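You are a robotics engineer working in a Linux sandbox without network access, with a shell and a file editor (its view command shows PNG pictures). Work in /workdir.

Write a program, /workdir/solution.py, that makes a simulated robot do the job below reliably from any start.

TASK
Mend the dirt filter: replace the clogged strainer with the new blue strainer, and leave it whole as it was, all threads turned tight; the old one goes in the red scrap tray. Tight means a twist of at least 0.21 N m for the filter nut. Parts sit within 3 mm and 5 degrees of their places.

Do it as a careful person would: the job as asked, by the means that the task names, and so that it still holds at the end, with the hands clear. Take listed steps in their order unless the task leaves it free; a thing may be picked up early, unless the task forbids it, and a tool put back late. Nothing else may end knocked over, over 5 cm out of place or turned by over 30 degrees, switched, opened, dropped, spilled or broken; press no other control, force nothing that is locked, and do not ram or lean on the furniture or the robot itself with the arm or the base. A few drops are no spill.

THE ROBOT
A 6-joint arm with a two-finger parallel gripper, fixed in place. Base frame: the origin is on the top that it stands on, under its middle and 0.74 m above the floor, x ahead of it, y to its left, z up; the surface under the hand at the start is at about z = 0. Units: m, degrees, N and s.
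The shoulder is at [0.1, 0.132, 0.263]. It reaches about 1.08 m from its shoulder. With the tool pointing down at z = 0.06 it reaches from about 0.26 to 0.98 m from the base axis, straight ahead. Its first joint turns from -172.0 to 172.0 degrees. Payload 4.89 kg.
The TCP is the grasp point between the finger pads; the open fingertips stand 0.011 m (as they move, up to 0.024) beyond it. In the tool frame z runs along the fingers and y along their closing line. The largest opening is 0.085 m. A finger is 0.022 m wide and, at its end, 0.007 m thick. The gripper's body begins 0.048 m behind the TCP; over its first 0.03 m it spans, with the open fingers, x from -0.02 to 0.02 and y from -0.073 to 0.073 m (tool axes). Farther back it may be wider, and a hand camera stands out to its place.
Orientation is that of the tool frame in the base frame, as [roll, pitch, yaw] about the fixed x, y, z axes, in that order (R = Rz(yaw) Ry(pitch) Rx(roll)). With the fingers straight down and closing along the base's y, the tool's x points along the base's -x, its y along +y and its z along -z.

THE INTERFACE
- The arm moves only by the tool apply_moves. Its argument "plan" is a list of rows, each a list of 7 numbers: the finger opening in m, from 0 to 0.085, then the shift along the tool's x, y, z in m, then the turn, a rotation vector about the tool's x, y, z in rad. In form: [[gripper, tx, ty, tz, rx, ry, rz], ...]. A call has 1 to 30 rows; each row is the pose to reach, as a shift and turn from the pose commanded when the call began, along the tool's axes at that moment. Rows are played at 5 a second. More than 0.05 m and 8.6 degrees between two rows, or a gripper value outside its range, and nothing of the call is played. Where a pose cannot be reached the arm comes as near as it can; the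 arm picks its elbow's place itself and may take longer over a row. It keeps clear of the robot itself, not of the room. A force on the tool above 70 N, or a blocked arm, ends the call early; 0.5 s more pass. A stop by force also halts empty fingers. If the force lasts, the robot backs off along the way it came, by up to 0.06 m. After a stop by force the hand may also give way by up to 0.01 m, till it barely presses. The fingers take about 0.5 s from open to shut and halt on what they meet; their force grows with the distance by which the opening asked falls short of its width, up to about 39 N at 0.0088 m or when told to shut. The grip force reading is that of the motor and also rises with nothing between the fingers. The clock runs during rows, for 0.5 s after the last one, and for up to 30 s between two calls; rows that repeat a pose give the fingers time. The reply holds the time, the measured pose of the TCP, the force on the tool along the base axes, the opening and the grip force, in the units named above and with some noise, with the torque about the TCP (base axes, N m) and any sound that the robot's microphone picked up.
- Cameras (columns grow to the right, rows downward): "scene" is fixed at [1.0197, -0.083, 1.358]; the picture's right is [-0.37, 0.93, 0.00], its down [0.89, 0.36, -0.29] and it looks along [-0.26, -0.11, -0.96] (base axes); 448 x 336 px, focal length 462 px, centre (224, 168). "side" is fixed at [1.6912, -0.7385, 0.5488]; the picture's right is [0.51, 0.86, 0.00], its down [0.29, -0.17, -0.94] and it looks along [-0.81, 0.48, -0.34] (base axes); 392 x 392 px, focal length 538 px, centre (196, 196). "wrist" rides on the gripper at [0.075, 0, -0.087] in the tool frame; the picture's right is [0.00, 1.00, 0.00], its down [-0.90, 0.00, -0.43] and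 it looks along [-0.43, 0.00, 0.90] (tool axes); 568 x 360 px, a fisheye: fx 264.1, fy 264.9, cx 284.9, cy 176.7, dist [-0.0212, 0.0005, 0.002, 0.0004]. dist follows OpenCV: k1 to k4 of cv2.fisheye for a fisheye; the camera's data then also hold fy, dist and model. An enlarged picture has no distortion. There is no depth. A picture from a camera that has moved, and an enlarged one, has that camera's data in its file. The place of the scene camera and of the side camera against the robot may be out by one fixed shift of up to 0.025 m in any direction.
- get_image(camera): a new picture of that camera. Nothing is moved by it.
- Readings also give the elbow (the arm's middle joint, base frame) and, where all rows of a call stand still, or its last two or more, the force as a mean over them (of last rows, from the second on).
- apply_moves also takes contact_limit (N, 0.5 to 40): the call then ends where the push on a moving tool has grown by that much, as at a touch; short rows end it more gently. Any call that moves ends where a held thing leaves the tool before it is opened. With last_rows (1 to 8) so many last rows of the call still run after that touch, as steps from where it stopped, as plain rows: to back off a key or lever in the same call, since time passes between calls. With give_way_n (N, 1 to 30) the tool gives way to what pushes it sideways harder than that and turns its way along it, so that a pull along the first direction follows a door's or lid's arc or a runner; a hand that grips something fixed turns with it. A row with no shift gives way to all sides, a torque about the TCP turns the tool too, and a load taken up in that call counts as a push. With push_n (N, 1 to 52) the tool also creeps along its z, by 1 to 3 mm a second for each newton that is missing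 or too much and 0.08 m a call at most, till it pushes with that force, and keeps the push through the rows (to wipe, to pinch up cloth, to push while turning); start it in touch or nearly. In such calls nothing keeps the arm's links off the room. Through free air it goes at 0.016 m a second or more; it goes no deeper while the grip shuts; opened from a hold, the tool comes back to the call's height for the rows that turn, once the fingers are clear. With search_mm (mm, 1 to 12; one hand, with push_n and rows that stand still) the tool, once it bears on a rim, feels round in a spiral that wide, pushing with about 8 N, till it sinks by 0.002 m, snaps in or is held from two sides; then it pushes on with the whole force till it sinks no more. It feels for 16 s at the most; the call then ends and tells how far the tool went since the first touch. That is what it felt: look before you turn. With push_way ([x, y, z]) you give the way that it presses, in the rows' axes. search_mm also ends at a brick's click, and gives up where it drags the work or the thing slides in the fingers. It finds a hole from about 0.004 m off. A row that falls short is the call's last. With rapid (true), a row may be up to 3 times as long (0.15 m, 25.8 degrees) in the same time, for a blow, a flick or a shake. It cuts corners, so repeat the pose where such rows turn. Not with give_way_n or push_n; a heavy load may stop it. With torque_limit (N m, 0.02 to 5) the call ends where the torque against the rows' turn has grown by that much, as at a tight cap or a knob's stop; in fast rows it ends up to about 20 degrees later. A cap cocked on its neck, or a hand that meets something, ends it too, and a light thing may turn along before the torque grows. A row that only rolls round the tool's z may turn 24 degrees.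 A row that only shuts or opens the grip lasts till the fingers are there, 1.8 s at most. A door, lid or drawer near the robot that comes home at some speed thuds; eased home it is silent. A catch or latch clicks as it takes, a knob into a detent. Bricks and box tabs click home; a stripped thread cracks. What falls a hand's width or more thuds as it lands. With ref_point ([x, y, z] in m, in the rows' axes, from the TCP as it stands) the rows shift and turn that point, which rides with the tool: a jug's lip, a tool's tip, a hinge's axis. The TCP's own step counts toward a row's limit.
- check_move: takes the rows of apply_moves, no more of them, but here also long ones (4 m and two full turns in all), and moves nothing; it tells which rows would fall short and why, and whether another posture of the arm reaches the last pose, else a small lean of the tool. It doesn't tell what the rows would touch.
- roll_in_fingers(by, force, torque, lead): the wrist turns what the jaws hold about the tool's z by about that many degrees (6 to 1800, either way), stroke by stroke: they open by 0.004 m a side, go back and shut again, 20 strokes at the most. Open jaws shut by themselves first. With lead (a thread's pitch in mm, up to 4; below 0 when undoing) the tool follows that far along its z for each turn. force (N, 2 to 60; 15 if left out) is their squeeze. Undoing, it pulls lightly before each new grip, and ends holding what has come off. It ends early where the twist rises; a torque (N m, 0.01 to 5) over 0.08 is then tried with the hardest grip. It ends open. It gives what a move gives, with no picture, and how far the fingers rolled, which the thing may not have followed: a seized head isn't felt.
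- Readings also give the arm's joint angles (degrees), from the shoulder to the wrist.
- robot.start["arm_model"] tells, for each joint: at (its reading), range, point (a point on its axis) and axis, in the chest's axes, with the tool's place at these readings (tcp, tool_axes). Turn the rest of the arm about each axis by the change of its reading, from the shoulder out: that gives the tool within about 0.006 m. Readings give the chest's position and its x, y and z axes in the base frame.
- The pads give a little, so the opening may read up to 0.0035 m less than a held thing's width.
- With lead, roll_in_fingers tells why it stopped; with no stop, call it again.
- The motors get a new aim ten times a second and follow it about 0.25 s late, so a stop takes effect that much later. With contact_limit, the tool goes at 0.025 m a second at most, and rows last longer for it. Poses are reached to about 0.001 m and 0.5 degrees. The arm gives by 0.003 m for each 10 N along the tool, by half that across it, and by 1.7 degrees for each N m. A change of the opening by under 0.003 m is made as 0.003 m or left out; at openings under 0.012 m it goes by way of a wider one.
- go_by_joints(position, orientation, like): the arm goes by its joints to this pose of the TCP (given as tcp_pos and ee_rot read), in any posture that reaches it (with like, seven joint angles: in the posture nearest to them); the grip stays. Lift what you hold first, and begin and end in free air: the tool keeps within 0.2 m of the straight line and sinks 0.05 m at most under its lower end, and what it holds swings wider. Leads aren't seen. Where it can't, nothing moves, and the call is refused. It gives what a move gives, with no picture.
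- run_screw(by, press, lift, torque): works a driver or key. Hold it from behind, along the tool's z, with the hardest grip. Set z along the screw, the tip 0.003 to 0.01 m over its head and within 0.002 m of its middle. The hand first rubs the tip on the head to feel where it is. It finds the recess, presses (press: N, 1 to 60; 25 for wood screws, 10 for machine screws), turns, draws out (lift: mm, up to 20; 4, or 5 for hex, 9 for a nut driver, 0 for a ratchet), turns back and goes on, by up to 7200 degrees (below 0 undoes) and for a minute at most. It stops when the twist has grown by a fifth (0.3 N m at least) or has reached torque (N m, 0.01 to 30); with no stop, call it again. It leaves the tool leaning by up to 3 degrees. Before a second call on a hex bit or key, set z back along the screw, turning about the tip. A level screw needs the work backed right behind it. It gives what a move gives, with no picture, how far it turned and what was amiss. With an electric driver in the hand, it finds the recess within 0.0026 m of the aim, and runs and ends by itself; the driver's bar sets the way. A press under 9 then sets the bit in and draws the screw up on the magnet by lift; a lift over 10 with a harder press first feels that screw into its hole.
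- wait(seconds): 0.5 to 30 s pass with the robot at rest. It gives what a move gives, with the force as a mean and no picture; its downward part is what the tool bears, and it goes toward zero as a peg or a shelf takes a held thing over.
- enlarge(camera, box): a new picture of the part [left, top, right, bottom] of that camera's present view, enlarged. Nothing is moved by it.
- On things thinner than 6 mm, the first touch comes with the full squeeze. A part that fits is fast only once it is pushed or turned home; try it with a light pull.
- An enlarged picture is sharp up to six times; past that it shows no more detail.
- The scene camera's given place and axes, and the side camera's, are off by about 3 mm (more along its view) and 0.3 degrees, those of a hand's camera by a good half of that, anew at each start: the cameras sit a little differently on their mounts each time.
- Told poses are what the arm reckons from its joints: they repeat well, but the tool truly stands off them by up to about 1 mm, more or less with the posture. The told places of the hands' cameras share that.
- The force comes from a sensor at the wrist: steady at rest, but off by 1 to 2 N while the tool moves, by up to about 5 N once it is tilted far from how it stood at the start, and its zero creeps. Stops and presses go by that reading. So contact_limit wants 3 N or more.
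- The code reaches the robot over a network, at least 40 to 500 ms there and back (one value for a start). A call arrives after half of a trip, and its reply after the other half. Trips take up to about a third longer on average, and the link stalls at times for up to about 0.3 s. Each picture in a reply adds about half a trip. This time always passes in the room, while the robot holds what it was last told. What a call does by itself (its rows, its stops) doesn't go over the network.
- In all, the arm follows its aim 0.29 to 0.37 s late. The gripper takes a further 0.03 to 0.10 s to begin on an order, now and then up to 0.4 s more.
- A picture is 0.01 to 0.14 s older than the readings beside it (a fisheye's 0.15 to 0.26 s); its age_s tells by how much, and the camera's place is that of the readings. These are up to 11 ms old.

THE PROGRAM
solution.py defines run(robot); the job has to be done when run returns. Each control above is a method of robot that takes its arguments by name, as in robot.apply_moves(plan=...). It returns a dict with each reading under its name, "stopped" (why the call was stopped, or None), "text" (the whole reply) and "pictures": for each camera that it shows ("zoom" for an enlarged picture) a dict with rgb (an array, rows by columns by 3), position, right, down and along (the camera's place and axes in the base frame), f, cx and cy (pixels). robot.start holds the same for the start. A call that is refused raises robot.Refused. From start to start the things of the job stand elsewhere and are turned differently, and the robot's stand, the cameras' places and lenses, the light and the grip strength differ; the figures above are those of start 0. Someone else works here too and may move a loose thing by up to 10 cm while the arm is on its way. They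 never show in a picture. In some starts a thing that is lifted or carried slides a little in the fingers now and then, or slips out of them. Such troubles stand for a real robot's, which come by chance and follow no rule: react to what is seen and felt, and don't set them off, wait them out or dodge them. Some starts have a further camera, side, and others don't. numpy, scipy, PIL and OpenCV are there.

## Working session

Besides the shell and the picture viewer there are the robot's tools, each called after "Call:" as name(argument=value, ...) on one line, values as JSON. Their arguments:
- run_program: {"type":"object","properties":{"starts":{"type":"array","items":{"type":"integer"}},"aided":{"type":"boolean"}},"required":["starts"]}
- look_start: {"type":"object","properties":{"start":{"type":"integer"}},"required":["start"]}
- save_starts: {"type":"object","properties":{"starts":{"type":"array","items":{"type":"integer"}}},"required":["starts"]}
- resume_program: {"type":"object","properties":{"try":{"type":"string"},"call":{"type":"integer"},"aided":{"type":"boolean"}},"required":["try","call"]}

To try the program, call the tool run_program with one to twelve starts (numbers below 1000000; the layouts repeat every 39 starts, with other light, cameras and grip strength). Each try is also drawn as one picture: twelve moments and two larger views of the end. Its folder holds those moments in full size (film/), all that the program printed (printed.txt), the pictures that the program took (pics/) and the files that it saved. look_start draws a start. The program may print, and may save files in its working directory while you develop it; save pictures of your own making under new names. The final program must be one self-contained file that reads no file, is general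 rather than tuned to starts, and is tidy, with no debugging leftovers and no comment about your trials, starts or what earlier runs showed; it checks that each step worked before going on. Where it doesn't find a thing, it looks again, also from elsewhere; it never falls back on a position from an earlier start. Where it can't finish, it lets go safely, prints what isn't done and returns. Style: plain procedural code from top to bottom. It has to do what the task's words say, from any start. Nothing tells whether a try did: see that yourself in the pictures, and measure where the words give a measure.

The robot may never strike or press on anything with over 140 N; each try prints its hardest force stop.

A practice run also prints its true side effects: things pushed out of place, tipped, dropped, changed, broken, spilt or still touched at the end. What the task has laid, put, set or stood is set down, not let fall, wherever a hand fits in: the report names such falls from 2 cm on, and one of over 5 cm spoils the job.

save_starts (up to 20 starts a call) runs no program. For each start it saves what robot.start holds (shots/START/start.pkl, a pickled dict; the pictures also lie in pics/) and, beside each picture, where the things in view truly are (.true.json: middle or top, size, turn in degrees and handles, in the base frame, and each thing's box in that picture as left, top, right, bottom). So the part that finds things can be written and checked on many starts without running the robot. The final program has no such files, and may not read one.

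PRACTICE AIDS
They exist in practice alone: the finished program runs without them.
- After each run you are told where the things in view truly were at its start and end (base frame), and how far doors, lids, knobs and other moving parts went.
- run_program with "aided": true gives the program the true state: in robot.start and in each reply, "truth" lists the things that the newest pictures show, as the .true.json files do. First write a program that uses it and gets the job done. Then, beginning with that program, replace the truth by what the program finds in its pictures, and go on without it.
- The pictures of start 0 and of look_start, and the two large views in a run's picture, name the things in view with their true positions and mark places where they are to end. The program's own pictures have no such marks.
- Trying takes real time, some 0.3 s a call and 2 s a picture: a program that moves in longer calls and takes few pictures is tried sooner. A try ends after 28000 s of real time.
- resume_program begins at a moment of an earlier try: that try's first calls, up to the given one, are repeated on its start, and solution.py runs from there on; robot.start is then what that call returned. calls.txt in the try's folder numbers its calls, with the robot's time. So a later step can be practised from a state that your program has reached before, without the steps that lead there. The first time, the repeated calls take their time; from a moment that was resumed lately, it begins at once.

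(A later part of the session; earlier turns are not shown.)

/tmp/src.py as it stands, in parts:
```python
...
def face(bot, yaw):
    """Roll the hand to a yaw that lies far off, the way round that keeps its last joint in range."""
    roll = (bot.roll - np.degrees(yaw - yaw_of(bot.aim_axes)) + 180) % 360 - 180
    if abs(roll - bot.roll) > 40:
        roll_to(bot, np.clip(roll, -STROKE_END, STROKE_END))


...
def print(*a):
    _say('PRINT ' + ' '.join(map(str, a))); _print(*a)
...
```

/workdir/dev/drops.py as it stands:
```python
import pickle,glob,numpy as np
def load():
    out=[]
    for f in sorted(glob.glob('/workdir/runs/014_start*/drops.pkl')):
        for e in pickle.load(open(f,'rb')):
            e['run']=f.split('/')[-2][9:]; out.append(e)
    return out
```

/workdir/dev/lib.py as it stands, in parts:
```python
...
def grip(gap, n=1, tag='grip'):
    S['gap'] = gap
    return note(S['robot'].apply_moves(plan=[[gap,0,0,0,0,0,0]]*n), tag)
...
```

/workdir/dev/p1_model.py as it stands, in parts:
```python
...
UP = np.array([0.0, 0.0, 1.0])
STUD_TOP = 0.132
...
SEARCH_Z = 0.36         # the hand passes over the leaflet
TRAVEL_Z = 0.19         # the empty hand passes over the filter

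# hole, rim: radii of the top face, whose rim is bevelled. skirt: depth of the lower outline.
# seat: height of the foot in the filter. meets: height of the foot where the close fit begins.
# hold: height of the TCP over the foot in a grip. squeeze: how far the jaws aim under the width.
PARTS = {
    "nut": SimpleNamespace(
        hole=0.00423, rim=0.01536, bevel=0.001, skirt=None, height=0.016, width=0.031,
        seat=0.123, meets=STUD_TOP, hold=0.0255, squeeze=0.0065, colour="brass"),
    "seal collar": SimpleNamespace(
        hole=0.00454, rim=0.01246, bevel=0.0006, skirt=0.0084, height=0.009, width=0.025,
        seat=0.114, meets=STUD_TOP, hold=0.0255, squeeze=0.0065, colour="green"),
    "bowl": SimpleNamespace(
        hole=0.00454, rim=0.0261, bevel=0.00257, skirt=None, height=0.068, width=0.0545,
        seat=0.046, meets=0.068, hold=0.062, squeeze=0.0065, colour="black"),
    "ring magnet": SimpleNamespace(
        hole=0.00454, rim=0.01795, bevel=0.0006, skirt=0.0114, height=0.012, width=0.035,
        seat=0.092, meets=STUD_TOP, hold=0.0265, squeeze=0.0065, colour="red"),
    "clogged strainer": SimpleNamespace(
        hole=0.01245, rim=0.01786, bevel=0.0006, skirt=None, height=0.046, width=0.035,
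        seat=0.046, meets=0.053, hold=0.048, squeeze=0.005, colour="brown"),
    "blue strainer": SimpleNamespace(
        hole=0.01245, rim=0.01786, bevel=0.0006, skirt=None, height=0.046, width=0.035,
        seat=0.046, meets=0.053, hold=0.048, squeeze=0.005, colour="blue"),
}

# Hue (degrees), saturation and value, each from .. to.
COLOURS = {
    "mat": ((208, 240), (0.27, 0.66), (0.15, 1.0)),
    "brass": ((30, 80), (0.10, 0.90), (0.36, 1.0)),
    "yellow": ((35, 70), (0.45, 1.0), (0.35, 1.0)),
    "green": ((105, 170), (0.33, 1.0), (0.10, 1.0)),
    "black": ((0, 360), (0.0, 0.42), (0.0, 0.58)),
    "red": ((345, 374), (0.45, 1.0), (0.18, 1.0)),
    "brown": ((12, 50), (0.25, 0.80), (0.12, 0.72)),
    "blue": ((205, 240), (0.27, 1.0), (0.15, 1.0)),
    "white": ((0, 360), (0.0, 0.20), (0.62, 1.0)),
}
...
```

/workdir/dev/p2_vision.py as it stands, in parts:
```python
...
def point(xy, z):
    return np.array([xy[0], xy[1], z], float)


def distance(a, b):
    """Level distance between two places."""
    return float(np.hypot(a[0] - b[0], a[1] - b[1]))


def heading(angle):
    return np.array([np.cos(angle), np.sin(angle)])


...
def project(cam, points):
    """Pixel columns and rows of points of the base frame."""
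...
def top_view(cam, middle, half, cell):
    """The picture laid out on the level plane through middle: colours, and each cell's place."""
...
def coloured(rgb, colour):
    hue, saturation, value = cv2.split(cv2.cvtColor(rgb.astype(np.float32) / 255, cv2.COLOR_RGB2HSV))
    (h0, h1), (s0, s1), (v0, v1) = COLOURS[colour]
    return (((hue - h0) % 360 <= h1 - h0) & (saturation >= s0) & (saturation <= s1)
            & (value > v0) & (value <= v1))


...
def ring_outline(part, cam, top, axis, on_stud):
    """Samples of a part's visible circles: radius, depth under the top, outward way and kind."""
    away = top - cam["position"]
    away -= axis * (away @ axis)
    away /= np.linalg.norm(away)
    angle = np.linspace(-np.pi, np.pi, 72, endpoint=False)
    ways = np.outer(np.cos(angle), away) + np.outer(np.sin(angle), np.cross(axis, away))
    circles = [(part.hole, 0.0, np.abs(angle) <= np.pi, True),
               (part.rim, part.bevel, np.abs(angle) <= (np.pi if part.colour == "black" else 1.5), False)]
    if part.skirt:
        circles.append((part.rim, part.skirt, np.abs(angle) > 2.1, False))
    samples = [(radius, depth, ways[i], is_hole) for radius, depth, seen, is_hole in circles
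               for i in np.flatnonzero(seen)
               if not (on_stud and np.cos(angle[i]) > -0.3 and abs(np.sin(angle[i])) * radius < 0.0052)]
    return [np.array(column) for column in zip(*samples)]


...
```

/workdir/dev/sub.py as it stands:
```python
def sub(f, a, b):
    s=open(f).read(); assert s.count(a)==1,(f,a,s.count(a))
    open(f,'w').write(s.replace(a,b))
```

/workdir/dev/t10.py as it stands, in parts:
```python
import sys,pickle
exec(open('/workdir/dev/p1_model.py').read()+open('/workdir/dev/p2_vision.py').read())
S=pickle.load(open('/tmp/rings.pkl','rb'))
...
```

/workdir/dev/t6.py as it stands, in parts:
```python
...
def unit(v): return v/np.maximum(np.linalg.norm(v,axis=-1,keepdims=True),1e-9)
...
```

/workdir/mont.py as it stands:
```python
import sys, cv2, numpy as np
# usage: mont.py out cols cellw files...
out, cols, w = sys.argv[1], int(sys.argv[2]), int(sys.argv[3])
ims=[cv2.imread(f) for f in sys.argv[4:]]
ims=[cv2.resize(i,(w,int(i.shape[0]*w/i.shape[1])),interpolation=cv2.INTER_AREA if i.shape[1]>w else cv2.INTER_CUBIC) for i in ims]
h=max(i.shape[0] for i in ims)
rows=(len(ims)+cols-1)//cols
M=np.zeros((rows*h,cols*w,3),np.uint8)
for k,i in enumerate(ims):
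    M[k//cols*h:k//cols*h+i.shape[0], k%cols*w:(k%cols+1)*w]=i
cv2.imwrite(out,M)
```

```bash
cd /workdir && mkdir -p dev/bak1 && cp dev/p*.py dev/bak1/ && python3 - <<'EOF'
import sys; sys.path.insert(0,'/workdir/dev')
from drops import *
for e in sorted(load(),key=lambda e:e['name']):
    t=e['truth']
    print(e['name'],e['run'],t and (t['tilt'],np.round(t['centre'],3).tolist(),round(float(np.hypot(*(np.array(t['centre'][:2])-e['stud']))),3)))
e=load()[0]
for t in e['all']: print({k:v for k,v in t.items() if k!='box'})
EOF
ls runs/012_start10 runs/012_start10/film
```

```text
blue strainer 40 None
blue strainer 42 (90, [0.325, -0.252, 0.017], 0.14)
blue strainer 43 (90, [0.22, -0.43, 0.018], 0.109)
blue strainer 44 None
blue strainer 46 (90, [0.068, 0.406, 0.018], 0.152)
blue strainer 49 None
blue strainer 53 (0, [0.494, -0.03, 0.023], 0.09)
blue strainer 54 (90, [0.016, -0.525, 0.018], 0.215)
blue strainer 55 (90, [0.161, -0.454, 0.018], 0.203)
blue strainer 56 (90, [0.437, -0.111, 0.018], 0.148)
blue strainer 57 (0, [0.33, -0.188, 0.023], 0.119)
bowl 40 (180, [0.776, 0.069, 0.034], 0.231)
bowl 42 (22, [0.457, -0.187, 0.1], 0.007)
bowl 43 (90, [0.345, -0.687, 0.028], 0.178)
bowl 44 None
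bowl 46 (14, [0.0, 0.545, 0.103], 0.003)
bowl 49 None
bowl 51 (90, [0.558, -0.35, 0.028], 0.314)
bowl 53 (54, [0.58, -0.027, 0.124], 0.026)
bowl 54 (12, [0.287, -0.462, 0.039], 0.082)
bowl 55 (88, [0.642, -0.187, 0.027], 0.401)
bowl 56 (90, [-0.65, 0.377, -0.712], 1.296)
bowl 57 (90, [0.316, -0.379, 0.027], 0.206)
clogged strainer 40 None
clogged strainer 43 (180, [0.197, -0.382, 0.023], 0.162)
clogged strainer 44 None
clogged strainer 49 None
clogged strainer 51 (94, [0.305, -0.397, 0.02], 0.079)
clogged strainer 54 (90, [0.118, -0.096, 0.018], 0.441)
clogged strainer 55 (90, [0.808, -0.352, -0.722], 0.462)
clogged strainer 56 (0, [0.574, -0.044, 0.075], 0.008)
clogged strainer 57 (0, [0.451, -0.089, 0.023], 0.129)
nut 40 (180, [0.46, 0.057, 0.008], 0.208)
nut 42 (0, [0.4, -0.179, 0.018], 0.052)
nut 43 (157, [0.287, -0.48, 0.013], 0.063)
nut 44 None
nut 46 (72, [-0.032, 0.605, 0.015], 0.07)
nut 49 (90, [0.692, 0.258, 0.015], 0.323)
nut 51 (0, [0.327, -0.4, 0.008], 0.089)
nut 53 (0, [0.509, -0.064, 0.008], 0.073)
nut 54 (90, [0.412, -0.498, 0.015], 0.183)
nut 55 (90, [0.516, -0.169, 0.015], 0.342)
nut 56 (0, [0.376, -0.14, 0.008], 0.215)
nut 57 (0, [0.482, -0.139, 0.008], 0.087)
ring magnet 40 None
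ring magnet 43 (180, [0.274, -0.265, 0.006], 0.27)
ring magnet 44 None
ring magnet 49 None
ring magnet 51 (0, [0.445, -0.45, 0.006], 0.179)
ring magnet 54 (180, [0.251, -0.458, 0.016], 0.067)
ring magnet 55 (0, [0.127, -0.441, 0.006], 0.238)
ring magnet 56 (180, [0.837, 0.4, -0.734], 0.524)
ring magnet 57 (180, [0.514, -0.141, 0.006], 0.103)
seal collar 40 (180, [0.697, -0.05, 0.005], 0.097)
seal collar 42 (0, [0.715, -0.115, 0.005], 0.275)
seal collar 43 (90, [0.555, 0.241, -0.728], 0.831)
seal collar 44 None
seal collar 46 (180, [-0.009, 0.56, 0.119], 0.02)
seal collar 49 None
seal collar 51 (180, [0.505, -0.607, 0.005], 0.278)
seal collar 53 (0, [0.594, 0.224, 0.005], 0.277)
seal collar 54 (90, [0.397, -0.414, 0.012], 0.198)
seal collar 55 (0, [1.514, -0.158, -0.735], 1.194)
seal collar 56 (0, [0.617, 0.01, 0.005], 0.077)
seal collar 57 (0, [0.51, -0.121, 0.005], 0.117)
{'name': 'filter head', 'centre': [0.607, -0.089, 0.066], 'size': [0.19, 0.1, 0.132], 'yaw': 133.0, 'tilt': 0, 'foot_top_z': [0.0, 0.132]}
{'name': 'blue strainer', 'centre': [0.368, 0.099, 0.027], 'size': [0.036, 0.036, 0.046], 'yaw': 144.0, 'tilt': 0, 'foot_top_z': [0.004, 0.05]}
{'name': 'filter bowl', 'centre': [0.607, -0.089, 0.08], 'size': [0.055, 0.055, 0.068], 'yaw': 133.0, 'tilt': 0, 'foot_top_z': [0.046, 0.114]}
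{'name': 'seal collar', 'centre': [0.607, -0.089, 0.119], 'size': [0.025, 0.025, 0.009], 'yaw': 133.0, 'tilt': 0, 'foot_top_z': [0.114, 0.123]}
{'name': 'filter nut', 'centre': [0.46, 0.057, 0.008], 'size': [0.032, 0.032, 0.016], 'yaw': 21.0, 'tilt': 180, 'foot_top_z': [0.0, 0.016]}
{'name': 'scrap', 'top': [0.892, -0.276, 0.004], 'size': [0.134, 0.114], 'yaw': 141.0}
{'name': 'dirt filter leaflet', 'centre': [0.34, -0.204, 0.133], 'size': [0.42, 0.193, 0.265], 'yaw': 156.0, 'tilt': 0, 'foot_top_z': [0.0, 0.265]}
{'name': 'spares tray', 'centre': [0.368, 0.099, 0.007], 'size': [0.12, 0.11, 0.014], 'yaw': 144.0, 'tilt': 0, 'foot_top_z': [0.0, 0.014]}
{'name': 'red scrap tray', 'centre': [0.892, -0.276, 0.015], 'size': [0.14, 0.12, 0.03], 'yaw': 141.0, 'tilt': 0, 'foot_top_z': [0.0, 0.03]}
runs/012_start10:
calls.txt
film
film.png
log.txt
pics
printed.txt
replies.pkl
solution.py

runs/012_start10/film:
00_0s.png
01_18s.png
02_31s.png
03_50s.png
04_70s.png
05_89s.png
06_99s.png
07_118s.png
08_142s.png
09_163s.png
10_177s.png
11_198s.png
```

```bash
cd /workdir/dev && python3 - <<'EOF'
from sub import sub
import re
s=open('p1_model.py').read()
a=s.index('# hole, rim: radii'); b=s.index('# Hue (degrees)')
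s=s[:a]+'''# hole, rim: radii of the top face, whose rim is bevelled. skirt: depth of the lower outline.
# seat: height of the foot in the filter. meets: height of the foot where the close fit begins.
# hold: height of the TCP over the foot in a grip. squeeze: how far the jaws aim under the width.
# profile: radius and height of the corners. reversible: both ends look alike.
# colour: that of the top face. tint: that of any side, in shade too.
STRAINER = dict(
    hole=0.01245, rim=0.01786, bevel=0.0006, skirt=None, height=0.046, width=0.035,
    seat=0.046, meets=0.053, hold=0.048, squeeze=0.005,
    profile=[(0.018, 0.0), (0.018, 0.046)], reversible=True)
PARTS = {
    "nut": SimpleNamespace(
        hole=0.0042, rim=0.0153, bevel=0.0005, skirt=None, height=0.016, width=0.031,
        seat=0.123, meets=STUD_TOP, hold=0.0255, squeeze=0.0065,
        profile=[(0.0075, 0.0), (0.0155, 0.0068), (0.0155, 0.015)], reversible=False,
        colour="brass", tint="dark brass"),
    "seal collar": SimpleNamespace(
        hole=0.00454, rim=0.01246, bevel=0.0006, skirt=0.0084, height=0.009, width=0.025,
        seat=0.114, meets=STUD_TOP, hold=0.0255, squeeze=0.0065,
        profile=[(0.0124, 0.0002), (0.0124, 0.0088)], reversible=True,
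        colour="green", tint="green"),
    "bowl": SimpleNamespace(
        hole=0.00454, rim=0.0261, bevel=0.00257, skirt=None, height=0.068, width=0.0545,
        seat=0.046, meets=0.068, hold=0.062, squeeze=0.0065,
        profile=[(0.0275, 0.0), (0.0275, 0.061), (0.0261, 0.0654), (0.02, 0.0675)], reversible=False,
        colour="black", tint="black"),
    "ring magnet": SimpleNamespace(
        hole=0.00454, rim=0.01795, bevel=0.0006, skirt=0.0114, height=0.012, width=0.035,
        seat=0.092, meets=STUD_TOP, hold=0.0265, squeeze=0.0065,
        profile=[(0.018, 0.0002), (0.018, 0.0118)], reversible=True,
        colour="red", tint="dark red"),
    "clogged strainer": SimpleNamespace(**STRAINER, colour="brown", tint="dark brown"),
    "blue strainer": SimpleNamespace(**STRAINER, colour="blue", tint="blue"),
}

'''+s[b:]
open('p1_model.py','w').write(s)
sub('p1_model.py','''    "yellow": (''','''    "dark brass": ((22, 85), (0.18, 1.0), (0.05, 1.0)),
    "yellow": (''')
sub('p1_model.py','''    "brown": ((12, 50), (0.25, 0.80), (0.12, 0.72)),
''','''    "dark red": ((335, 375), (0.40, 1.0), (0.08, 1.0)),
    "brown": ((12, 50), (0.25, 0.80), (0.12, 0.72)),
    "dark brown": ((0, 55), (0.15, 0.90), (0.05, 0.80)),
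''')
sub('p1_model.py','''TRAVEL_Z = 0.19         # the empty hand passes over the filter
''','''TRAVEL_Z = 0.19         # the empty hand passes over the filter
NEAR_FILTER = 0.13      # within this of the stud the hand cannot come down freely
FINGERTIP = 0.024       # beyond the TCP
LEANS = np.radians([-30, 55])  # the camera, or else the wrist, stays off the bench
''')

sub('p2_vision.py','''def heading(angle):''','''def unit(vectors):
    return vectors / np.maximum(np.linalg.norm(vectors, axis=-1, keepdims=True), 1e-9)


def heading(angle):''')
sub('p2_vision.py','''    away -= axis * (away @ axis)
    away /= np.linalg.norm(away)
''','''    away = unit(away - axis * (away @ axis))
''')
s=open('p2_vision.py').read().rstrip('\n')+'''


def body_candidates(part, cam, around, count):
    """Places near around where a patch of the part's colour and size stands out from its ground."""
    cell = 0.002
    size = part.width / cell
    rgb, places = top_view(cam, point(around, part.width / 2), 0.26, cell)
    ground = cv2.medianBlur(rgb, int(2.6 * size) | 1)
    weight = coloured(rgb, part.colour) * np.linalg.norm(rgb.astype(np.float32) - ground, axis=2)
    score = cv2.GaussianBlur(weight, (0, 0), 0.4 * size) - cv2.GaussianBlur(weight, (0, 0), size)
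    found = []
    while len(found) < count and score.max() > 3:
        found.append(places[np.unravel_index(score.argmax(), score.shape)])
        score[np.linalg.norm(places - found[-1], axis=2) < 0.05] = 0
    return found


def farthest(part, axes, ways):
    """From a part's middle to its farthest point along each way, for each lie of its axis."""
    along = (ways * axes).sum(axis=-1, keepdims=True)
    across = ways - along * axes
    radius, height = np.subtract(part.profile, [0, part.height / 2]).T
    corner = (radius * np.linalg.norm(across, axis=-1, keepdims=True) + height * along).argmax(axis=-1)[..., None]
    return radius[corner] * unit(across) + height[corner] * axes


def outline_match(part, cam, middles, axes, band):
    """For each pose of a part, the share of its outline that has its tint inside and an edge across."""
    sight = middles.mean(axis=0) - cam["position"]
    picture = np.dstack([np.log(cam["rgb"].astype(np.float32) + 20), coloured(cam["rgb"], part.tint)])
    picture = cv2.GaussianBlur(picture, (0, 0), 0.4 * band * cam["f"] / np.linalg.norm(sight))
    ways = Rotation.from_rotvec(np.outer(np.arange(36) * np.pi / 18, unit(sight))).apply(
        unit(np.cross(sight, [1, 0, 0])))
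    outline = middles[:, None] + farthest(part, axes[:, None], ways)
    inside, outside = (cv2.remap(picture, *np.float32(project(cam, outline + side * ways)), cv2.INTER_LINEAR,
                                 borderMode=cv2.BORDER_REPLICATE) for side in (-band, band))
    return (inside[..., 3] * np.tanh(np.linalg.norm((inside - outside)[..., :3], axis=2) / 0.4)).mean(axis=1)


def fit_body(part, cams, around):
    """Fit a part in any pose to pictures, by keeping the best of ever finer random changes."""
    random = np.random.default_rng(0)
    axes = random.normal(size=(150, 3))
    axes[:60, 2] = 0
    axes[60:70] = [UP, -UP] * 5
    axes, middles = unit(axes), np.tile(around, (len(axes), 1))
    stray = 0.015
    for band in np.geomspace(0.005, 0.0008, 14):
        count = len(axes)
        changes = random.normal(size=(2, count, 4500 // count, 3))
        changes[:, :, 0] = 0
        middles, axes = middles[:, None] + stray * changes[0], unit(axes[:, None] + 0.06 * changes[1])
        match = np.mean([outline_match(part, cam, middles.reshape(-1, 3), axes.reshape(-1, 3), band)
                         for cam in cams], axis=0).reshape(count, -1)
        kept = np.argsort(-match.max(axis=1))[:int(0.85 * count)]
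        best = kept, match.argmax(axis=1)[kept]
        middles, axes = middles[best], axes[best]
        stray = max(0.6 * stray, 0.5 * band)
    return SimpleNamespace(middle=middles[0], axis=axes[0], quality=float(match.max()))

'''
open('p2_vision.py','w').write(s)
EOF
cat > t15.py <<'EOF'
import sys,time; sys.path.insert(0,'/workdir/dev')
from drops import *
exec(open('/workdir/dev/p1_model.py').read()+open('/workdir/dev/p2_vision.py').read())
D=[e for e in load() if e['truth'] and e['truth']['centre'][2]>-0.01]
for e in sorted(D,key=lambda e:e['name']):
    part=PARTS[e['name']]; z=[c for k,c in e['views'] if k=='zoom']; c=np.array(e['truth']['centre'])
    cam=[c for k,c in e['views'] if k=='wide'][-1]
    around=cam['position']+0.075*-np.append(heading(e['yaw']),0)
    cs=body_candidates(part,cam,around,8)
    sight=c-cam['position']; ap=cam['position']+sight*(cam['position'][2]-part.width/2)/-sight[2]
    d=[distance(p,ap) for p in cs]; k=int(np.argmin(d))
    t0=time.process_time(); start=cs[k] if d[k]<0.03 and c[2]<0.06 else c+0.008
    b1=fit_body(part,z[:1],start); b=fit_body(part,z,start)
    print(f"{e['name']:17s}{e['run']} tilt {e['truth']['tilt']:4d} off {distance(ap,around):.2f} rank {k if d[k]<0.03 else -1}/{len(cs)} | 1 view {b1.quality:.2f} | 3 views {np.round((b.middle-c)*1000)} {np.degrees(np.arccos(b.axis[2])):4.0f} {b.quality:.2f}  {time.process_time()-t0:.1f}s")
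EOF
python3 t15.py
```

```text
blue strainer    42 tilt   90 off 0.14 rank 1/8 | 1 view 0.84 | 3 views [ 1. -0. -0.]   89 0.56  3.2s
blue strainer    43 tilt   90 off 0.11 rank 7/8 | 1 view 0.91 | 3 views [ 1. -1. -1.]   90 0.78  3.0s
blue strainer    46 tilt   90 off 0.15 rank 1/8 | 1 view 0.79 | 3 views [ 1.  0. -0.]   89 0.75  2.9s
blue strainer    53 tilt    0 off 0.09 rank 2/8 | 1 view 0.87 | 3 views [ 0.  0. -1.]  180 0.86  3.1s
blue strainer    54 tilt   90 off 0.22 rank 0/8 | 1 view 0.86 | 3 views [ 0.  1. -2.]   90 0.68  2.9s
blue strainer    55 tilt   90 off 0.20 rank 1/8 | 1 view 0.81 | 3 views [-0. -1. -1.]   88 0.68  3.1s
blue strainer    56 tilt   90 off 0.15 rank 1/8 | 1 view 0.86 | 3 views [ 1.  0. -2.]   91 0.83  2.9s
blue strainer    57 tilt    0 off 0.12 rank 0/8 | 1 view 0.89 | 3 views [-0. -1. -1.]  179 0.86  3.0s
bowl             40 tilt  180 off 0.23 rank 1/8 | 1 view 0.82 | 3 views [-3. -4. -7.]  169 0.61  3.2s
bowl             42 tilt   22 off 0.02 rank 3/8 | 1 view 0.82 | 3 views [ 0. -0. -0.]   21 0.62  3.3s
bowl             43 tilt   90 off 0.18 rank 4/8 | 1 view 0.68 | 3 views [ 4.  3. -2.]   88 0.49  3.2s
bowl             46 tilt   14 off 0.02 rank 6/8 | 1 view 0.82 | 3 views [ 2. -1. -5.]  165 0.63  3.4s
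bowl             51 tilt   90 off 0.31 rank -1/8 | 1 view 0.89 | 3 views [-0. -2. -1.]   90 0.84  3.1s
bowl             53 tilt   54 off 0.04 rank -1/8 | 1 view 0.85 | 3 views [-0.  0. -1.]   53 0.72  3.2s
bowl             54 tilt   12 off 0.08 rank 5/8 | 1 view 0.77 | 3 views [ 1. -0. -2.]   13 0.62  3.6s
bowl             55 tilt   88 off 0.40 rank -1/8 | 1 view 0.96 | 3 views [-0.  0. -1.]   89 0.82  3.7s
bowl             57 tilt   90 off 0.21 rank 5/8 | 1 view 0.92 | 3 views [ 1.  0. -1.]   92 0.78  3.5s
clogged strainer 43 tilt  180 off 0.17 rank 6/8 | 1 view 0.79 | 3 views [ 1. -0. -1.]    0 0.74  3.0s
clogged strainer 51 tilt   94 off 0.08 rank 1/8 | 1 view 0.91 | 3 views [-0. -2. -2.]   86 0.65  2.8s
clogged strainer 54 tilt   90 off 0.44 rank -1/8 | 1 view 0.24 | 3 views [61. 85. 50.]  106 0.11  2.8s
clogged strainer 56 tilt    0 off 0.02 rank 0/3 | 1 view 0.90 | 3 views [-0.  0. -1.]  180 0.84  2.8s
clogged strainer 57 tilt    0 off 0.13 rank 2/8 | 1 view 0.76 | 3 views [-1. -0. -2.]  179 0.73  3.0s
nut              40 tilt  180 off 0.20 rank 3/8 | 1 view 0.96 | 3 views [2. 0. 1.]  158 0.88  2.8s
nut              42 tilt    0 off 0.05 rank 2/8 | 1 view 1.00 | 3 views [-1. -1.  3.]   24 0.91  2.8s
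nut              43 tilt  157 off 0.06 rank 0/8 | 1 view 0.99 | 3 views [ 0. -1.  0.]  164 0.91  2.8s
nut              46 tilt   72 off 0.07 rank 3/8 | 1 view 0.92 | 3 views [ 0. -0.  0.]   71 0.91  2.9s
nut              49 tilt   90 off 0.32 rank -1/8 | 1 view 0.94 | 3 views [0. 0. 2.]   90 0.90  2.8s
nut              51 tilt    0 off 0.09 rank 1/8 | 1 view 1.00 | 3 views [ 1. -2.  7.]  163 0.92  3.0s
nut              53 tilt    0 off 0.07 rank 0/8 | 1 view 1.00 | 3 views [2. 1. 8.]  154 0.86  2.8s
nut              54 tilt   90 off 0.18 rank 3/8 | 1 view 0.86 | 3 views [ 0.  1. -0.]   95 0.85  2.8s
nut              55 tilt   90 off 0.34 rank -1/8 | 1 view 0.91 | 3 views [ 0.  0. -1.]   88 0.88  2.9s
nut              56 tilt    0 off 0.21 rank -1/8 | 1 view 0.97 | 3 views [ 0. -1.  1.]   18 0.93  3.1s
nut              57 tilt    0 off 0.09 rank 1/8 | 1 view 1.00 | 3 views [0. 0. 2.]   24 0.84  3.0s
ring magnet      43 tilt  180 off 0.27 rank -1/2 | 1 view 0.97 | 3 views [ 1. -0.  0.]  171 0.81  2.9s
ring magnet      51 tilt    0 off 0.17 rank 0/3 | 1 view 0.97 | 3 views [-1. -1. -1.]    3 0.92  2.8s
ring magnet      54 tilt  180 off 0.07 rank 0/3 | 1 view 0.97 | 3 views [-0.  0. -1.]  178 0.94  3.0s
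ring magnet      55 tilt    0 off 0.23 rank 0/1 | 1 view 0.92 | 3 views [-0. -1. -1.]    6 0.81  2.9s
ring magnet      57 tilt  180 off 0.10 rank 0/1 | 1 view 0.98 | 3 views [-1.  0. -0.]  172 0.84  3.0s
seal collar      40 tilt  180 off 0.09 rank 2/3 | 1 view 0.94 | 3 views [ 1. -1. -2.]  177 0.88  2.8s
seal collar      42 tilt    0 off 0.27 rank 0/1 | 1 view 0.93 | 3 views [-0. -0. -1.]  180 0.87  2.8s
seal collar      46 tilt  180 off 0.05 rank 0/1 | 1 view 0.96 | 3 views [ 0. -0. -1.]    3 0.88  2.8s
seal collar      51 tilt  180 off 0.27 rank 2/3 | 1 view 0.92 | 3 views [-1. -2. -1.]    3 0.86  2.9s
seal collar      53 tilt    0 off 0.27 rank 0/1 | 1 view 0.86 | 3 views [ 0. -0. -1.]    2 0.86  2.7s
seal collar      54 tilt   90 off 0.20 rank 0/1 | 1 view 0.89 | 3 views [ 1.  1. -1.]   89 0.83  2.9s
seal collar      56 tilt    0 off 0.07 rank 0/1 | 1 view 0.93 | 3 views [ 0. -0. -0.]  178 0.88  2.8s
seal collar      57 tilt    0 off 0.11 rank 1/2 | 1 view 0.94 | 3 views [-0. -0. -1.]  177 0.88  2.9s
```

```bash
cd /workdir && python3 mont.py /tmp/m.png 3 520 shots/0/pics/000_scene.png shots/1/pics/000_scene.png shots/4/pics/000_scene.png shots/10/pics/000_scene.png shots/0/pics/000_side.png shots/7/pics/000_scene.png
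```

```text
(no output)
```

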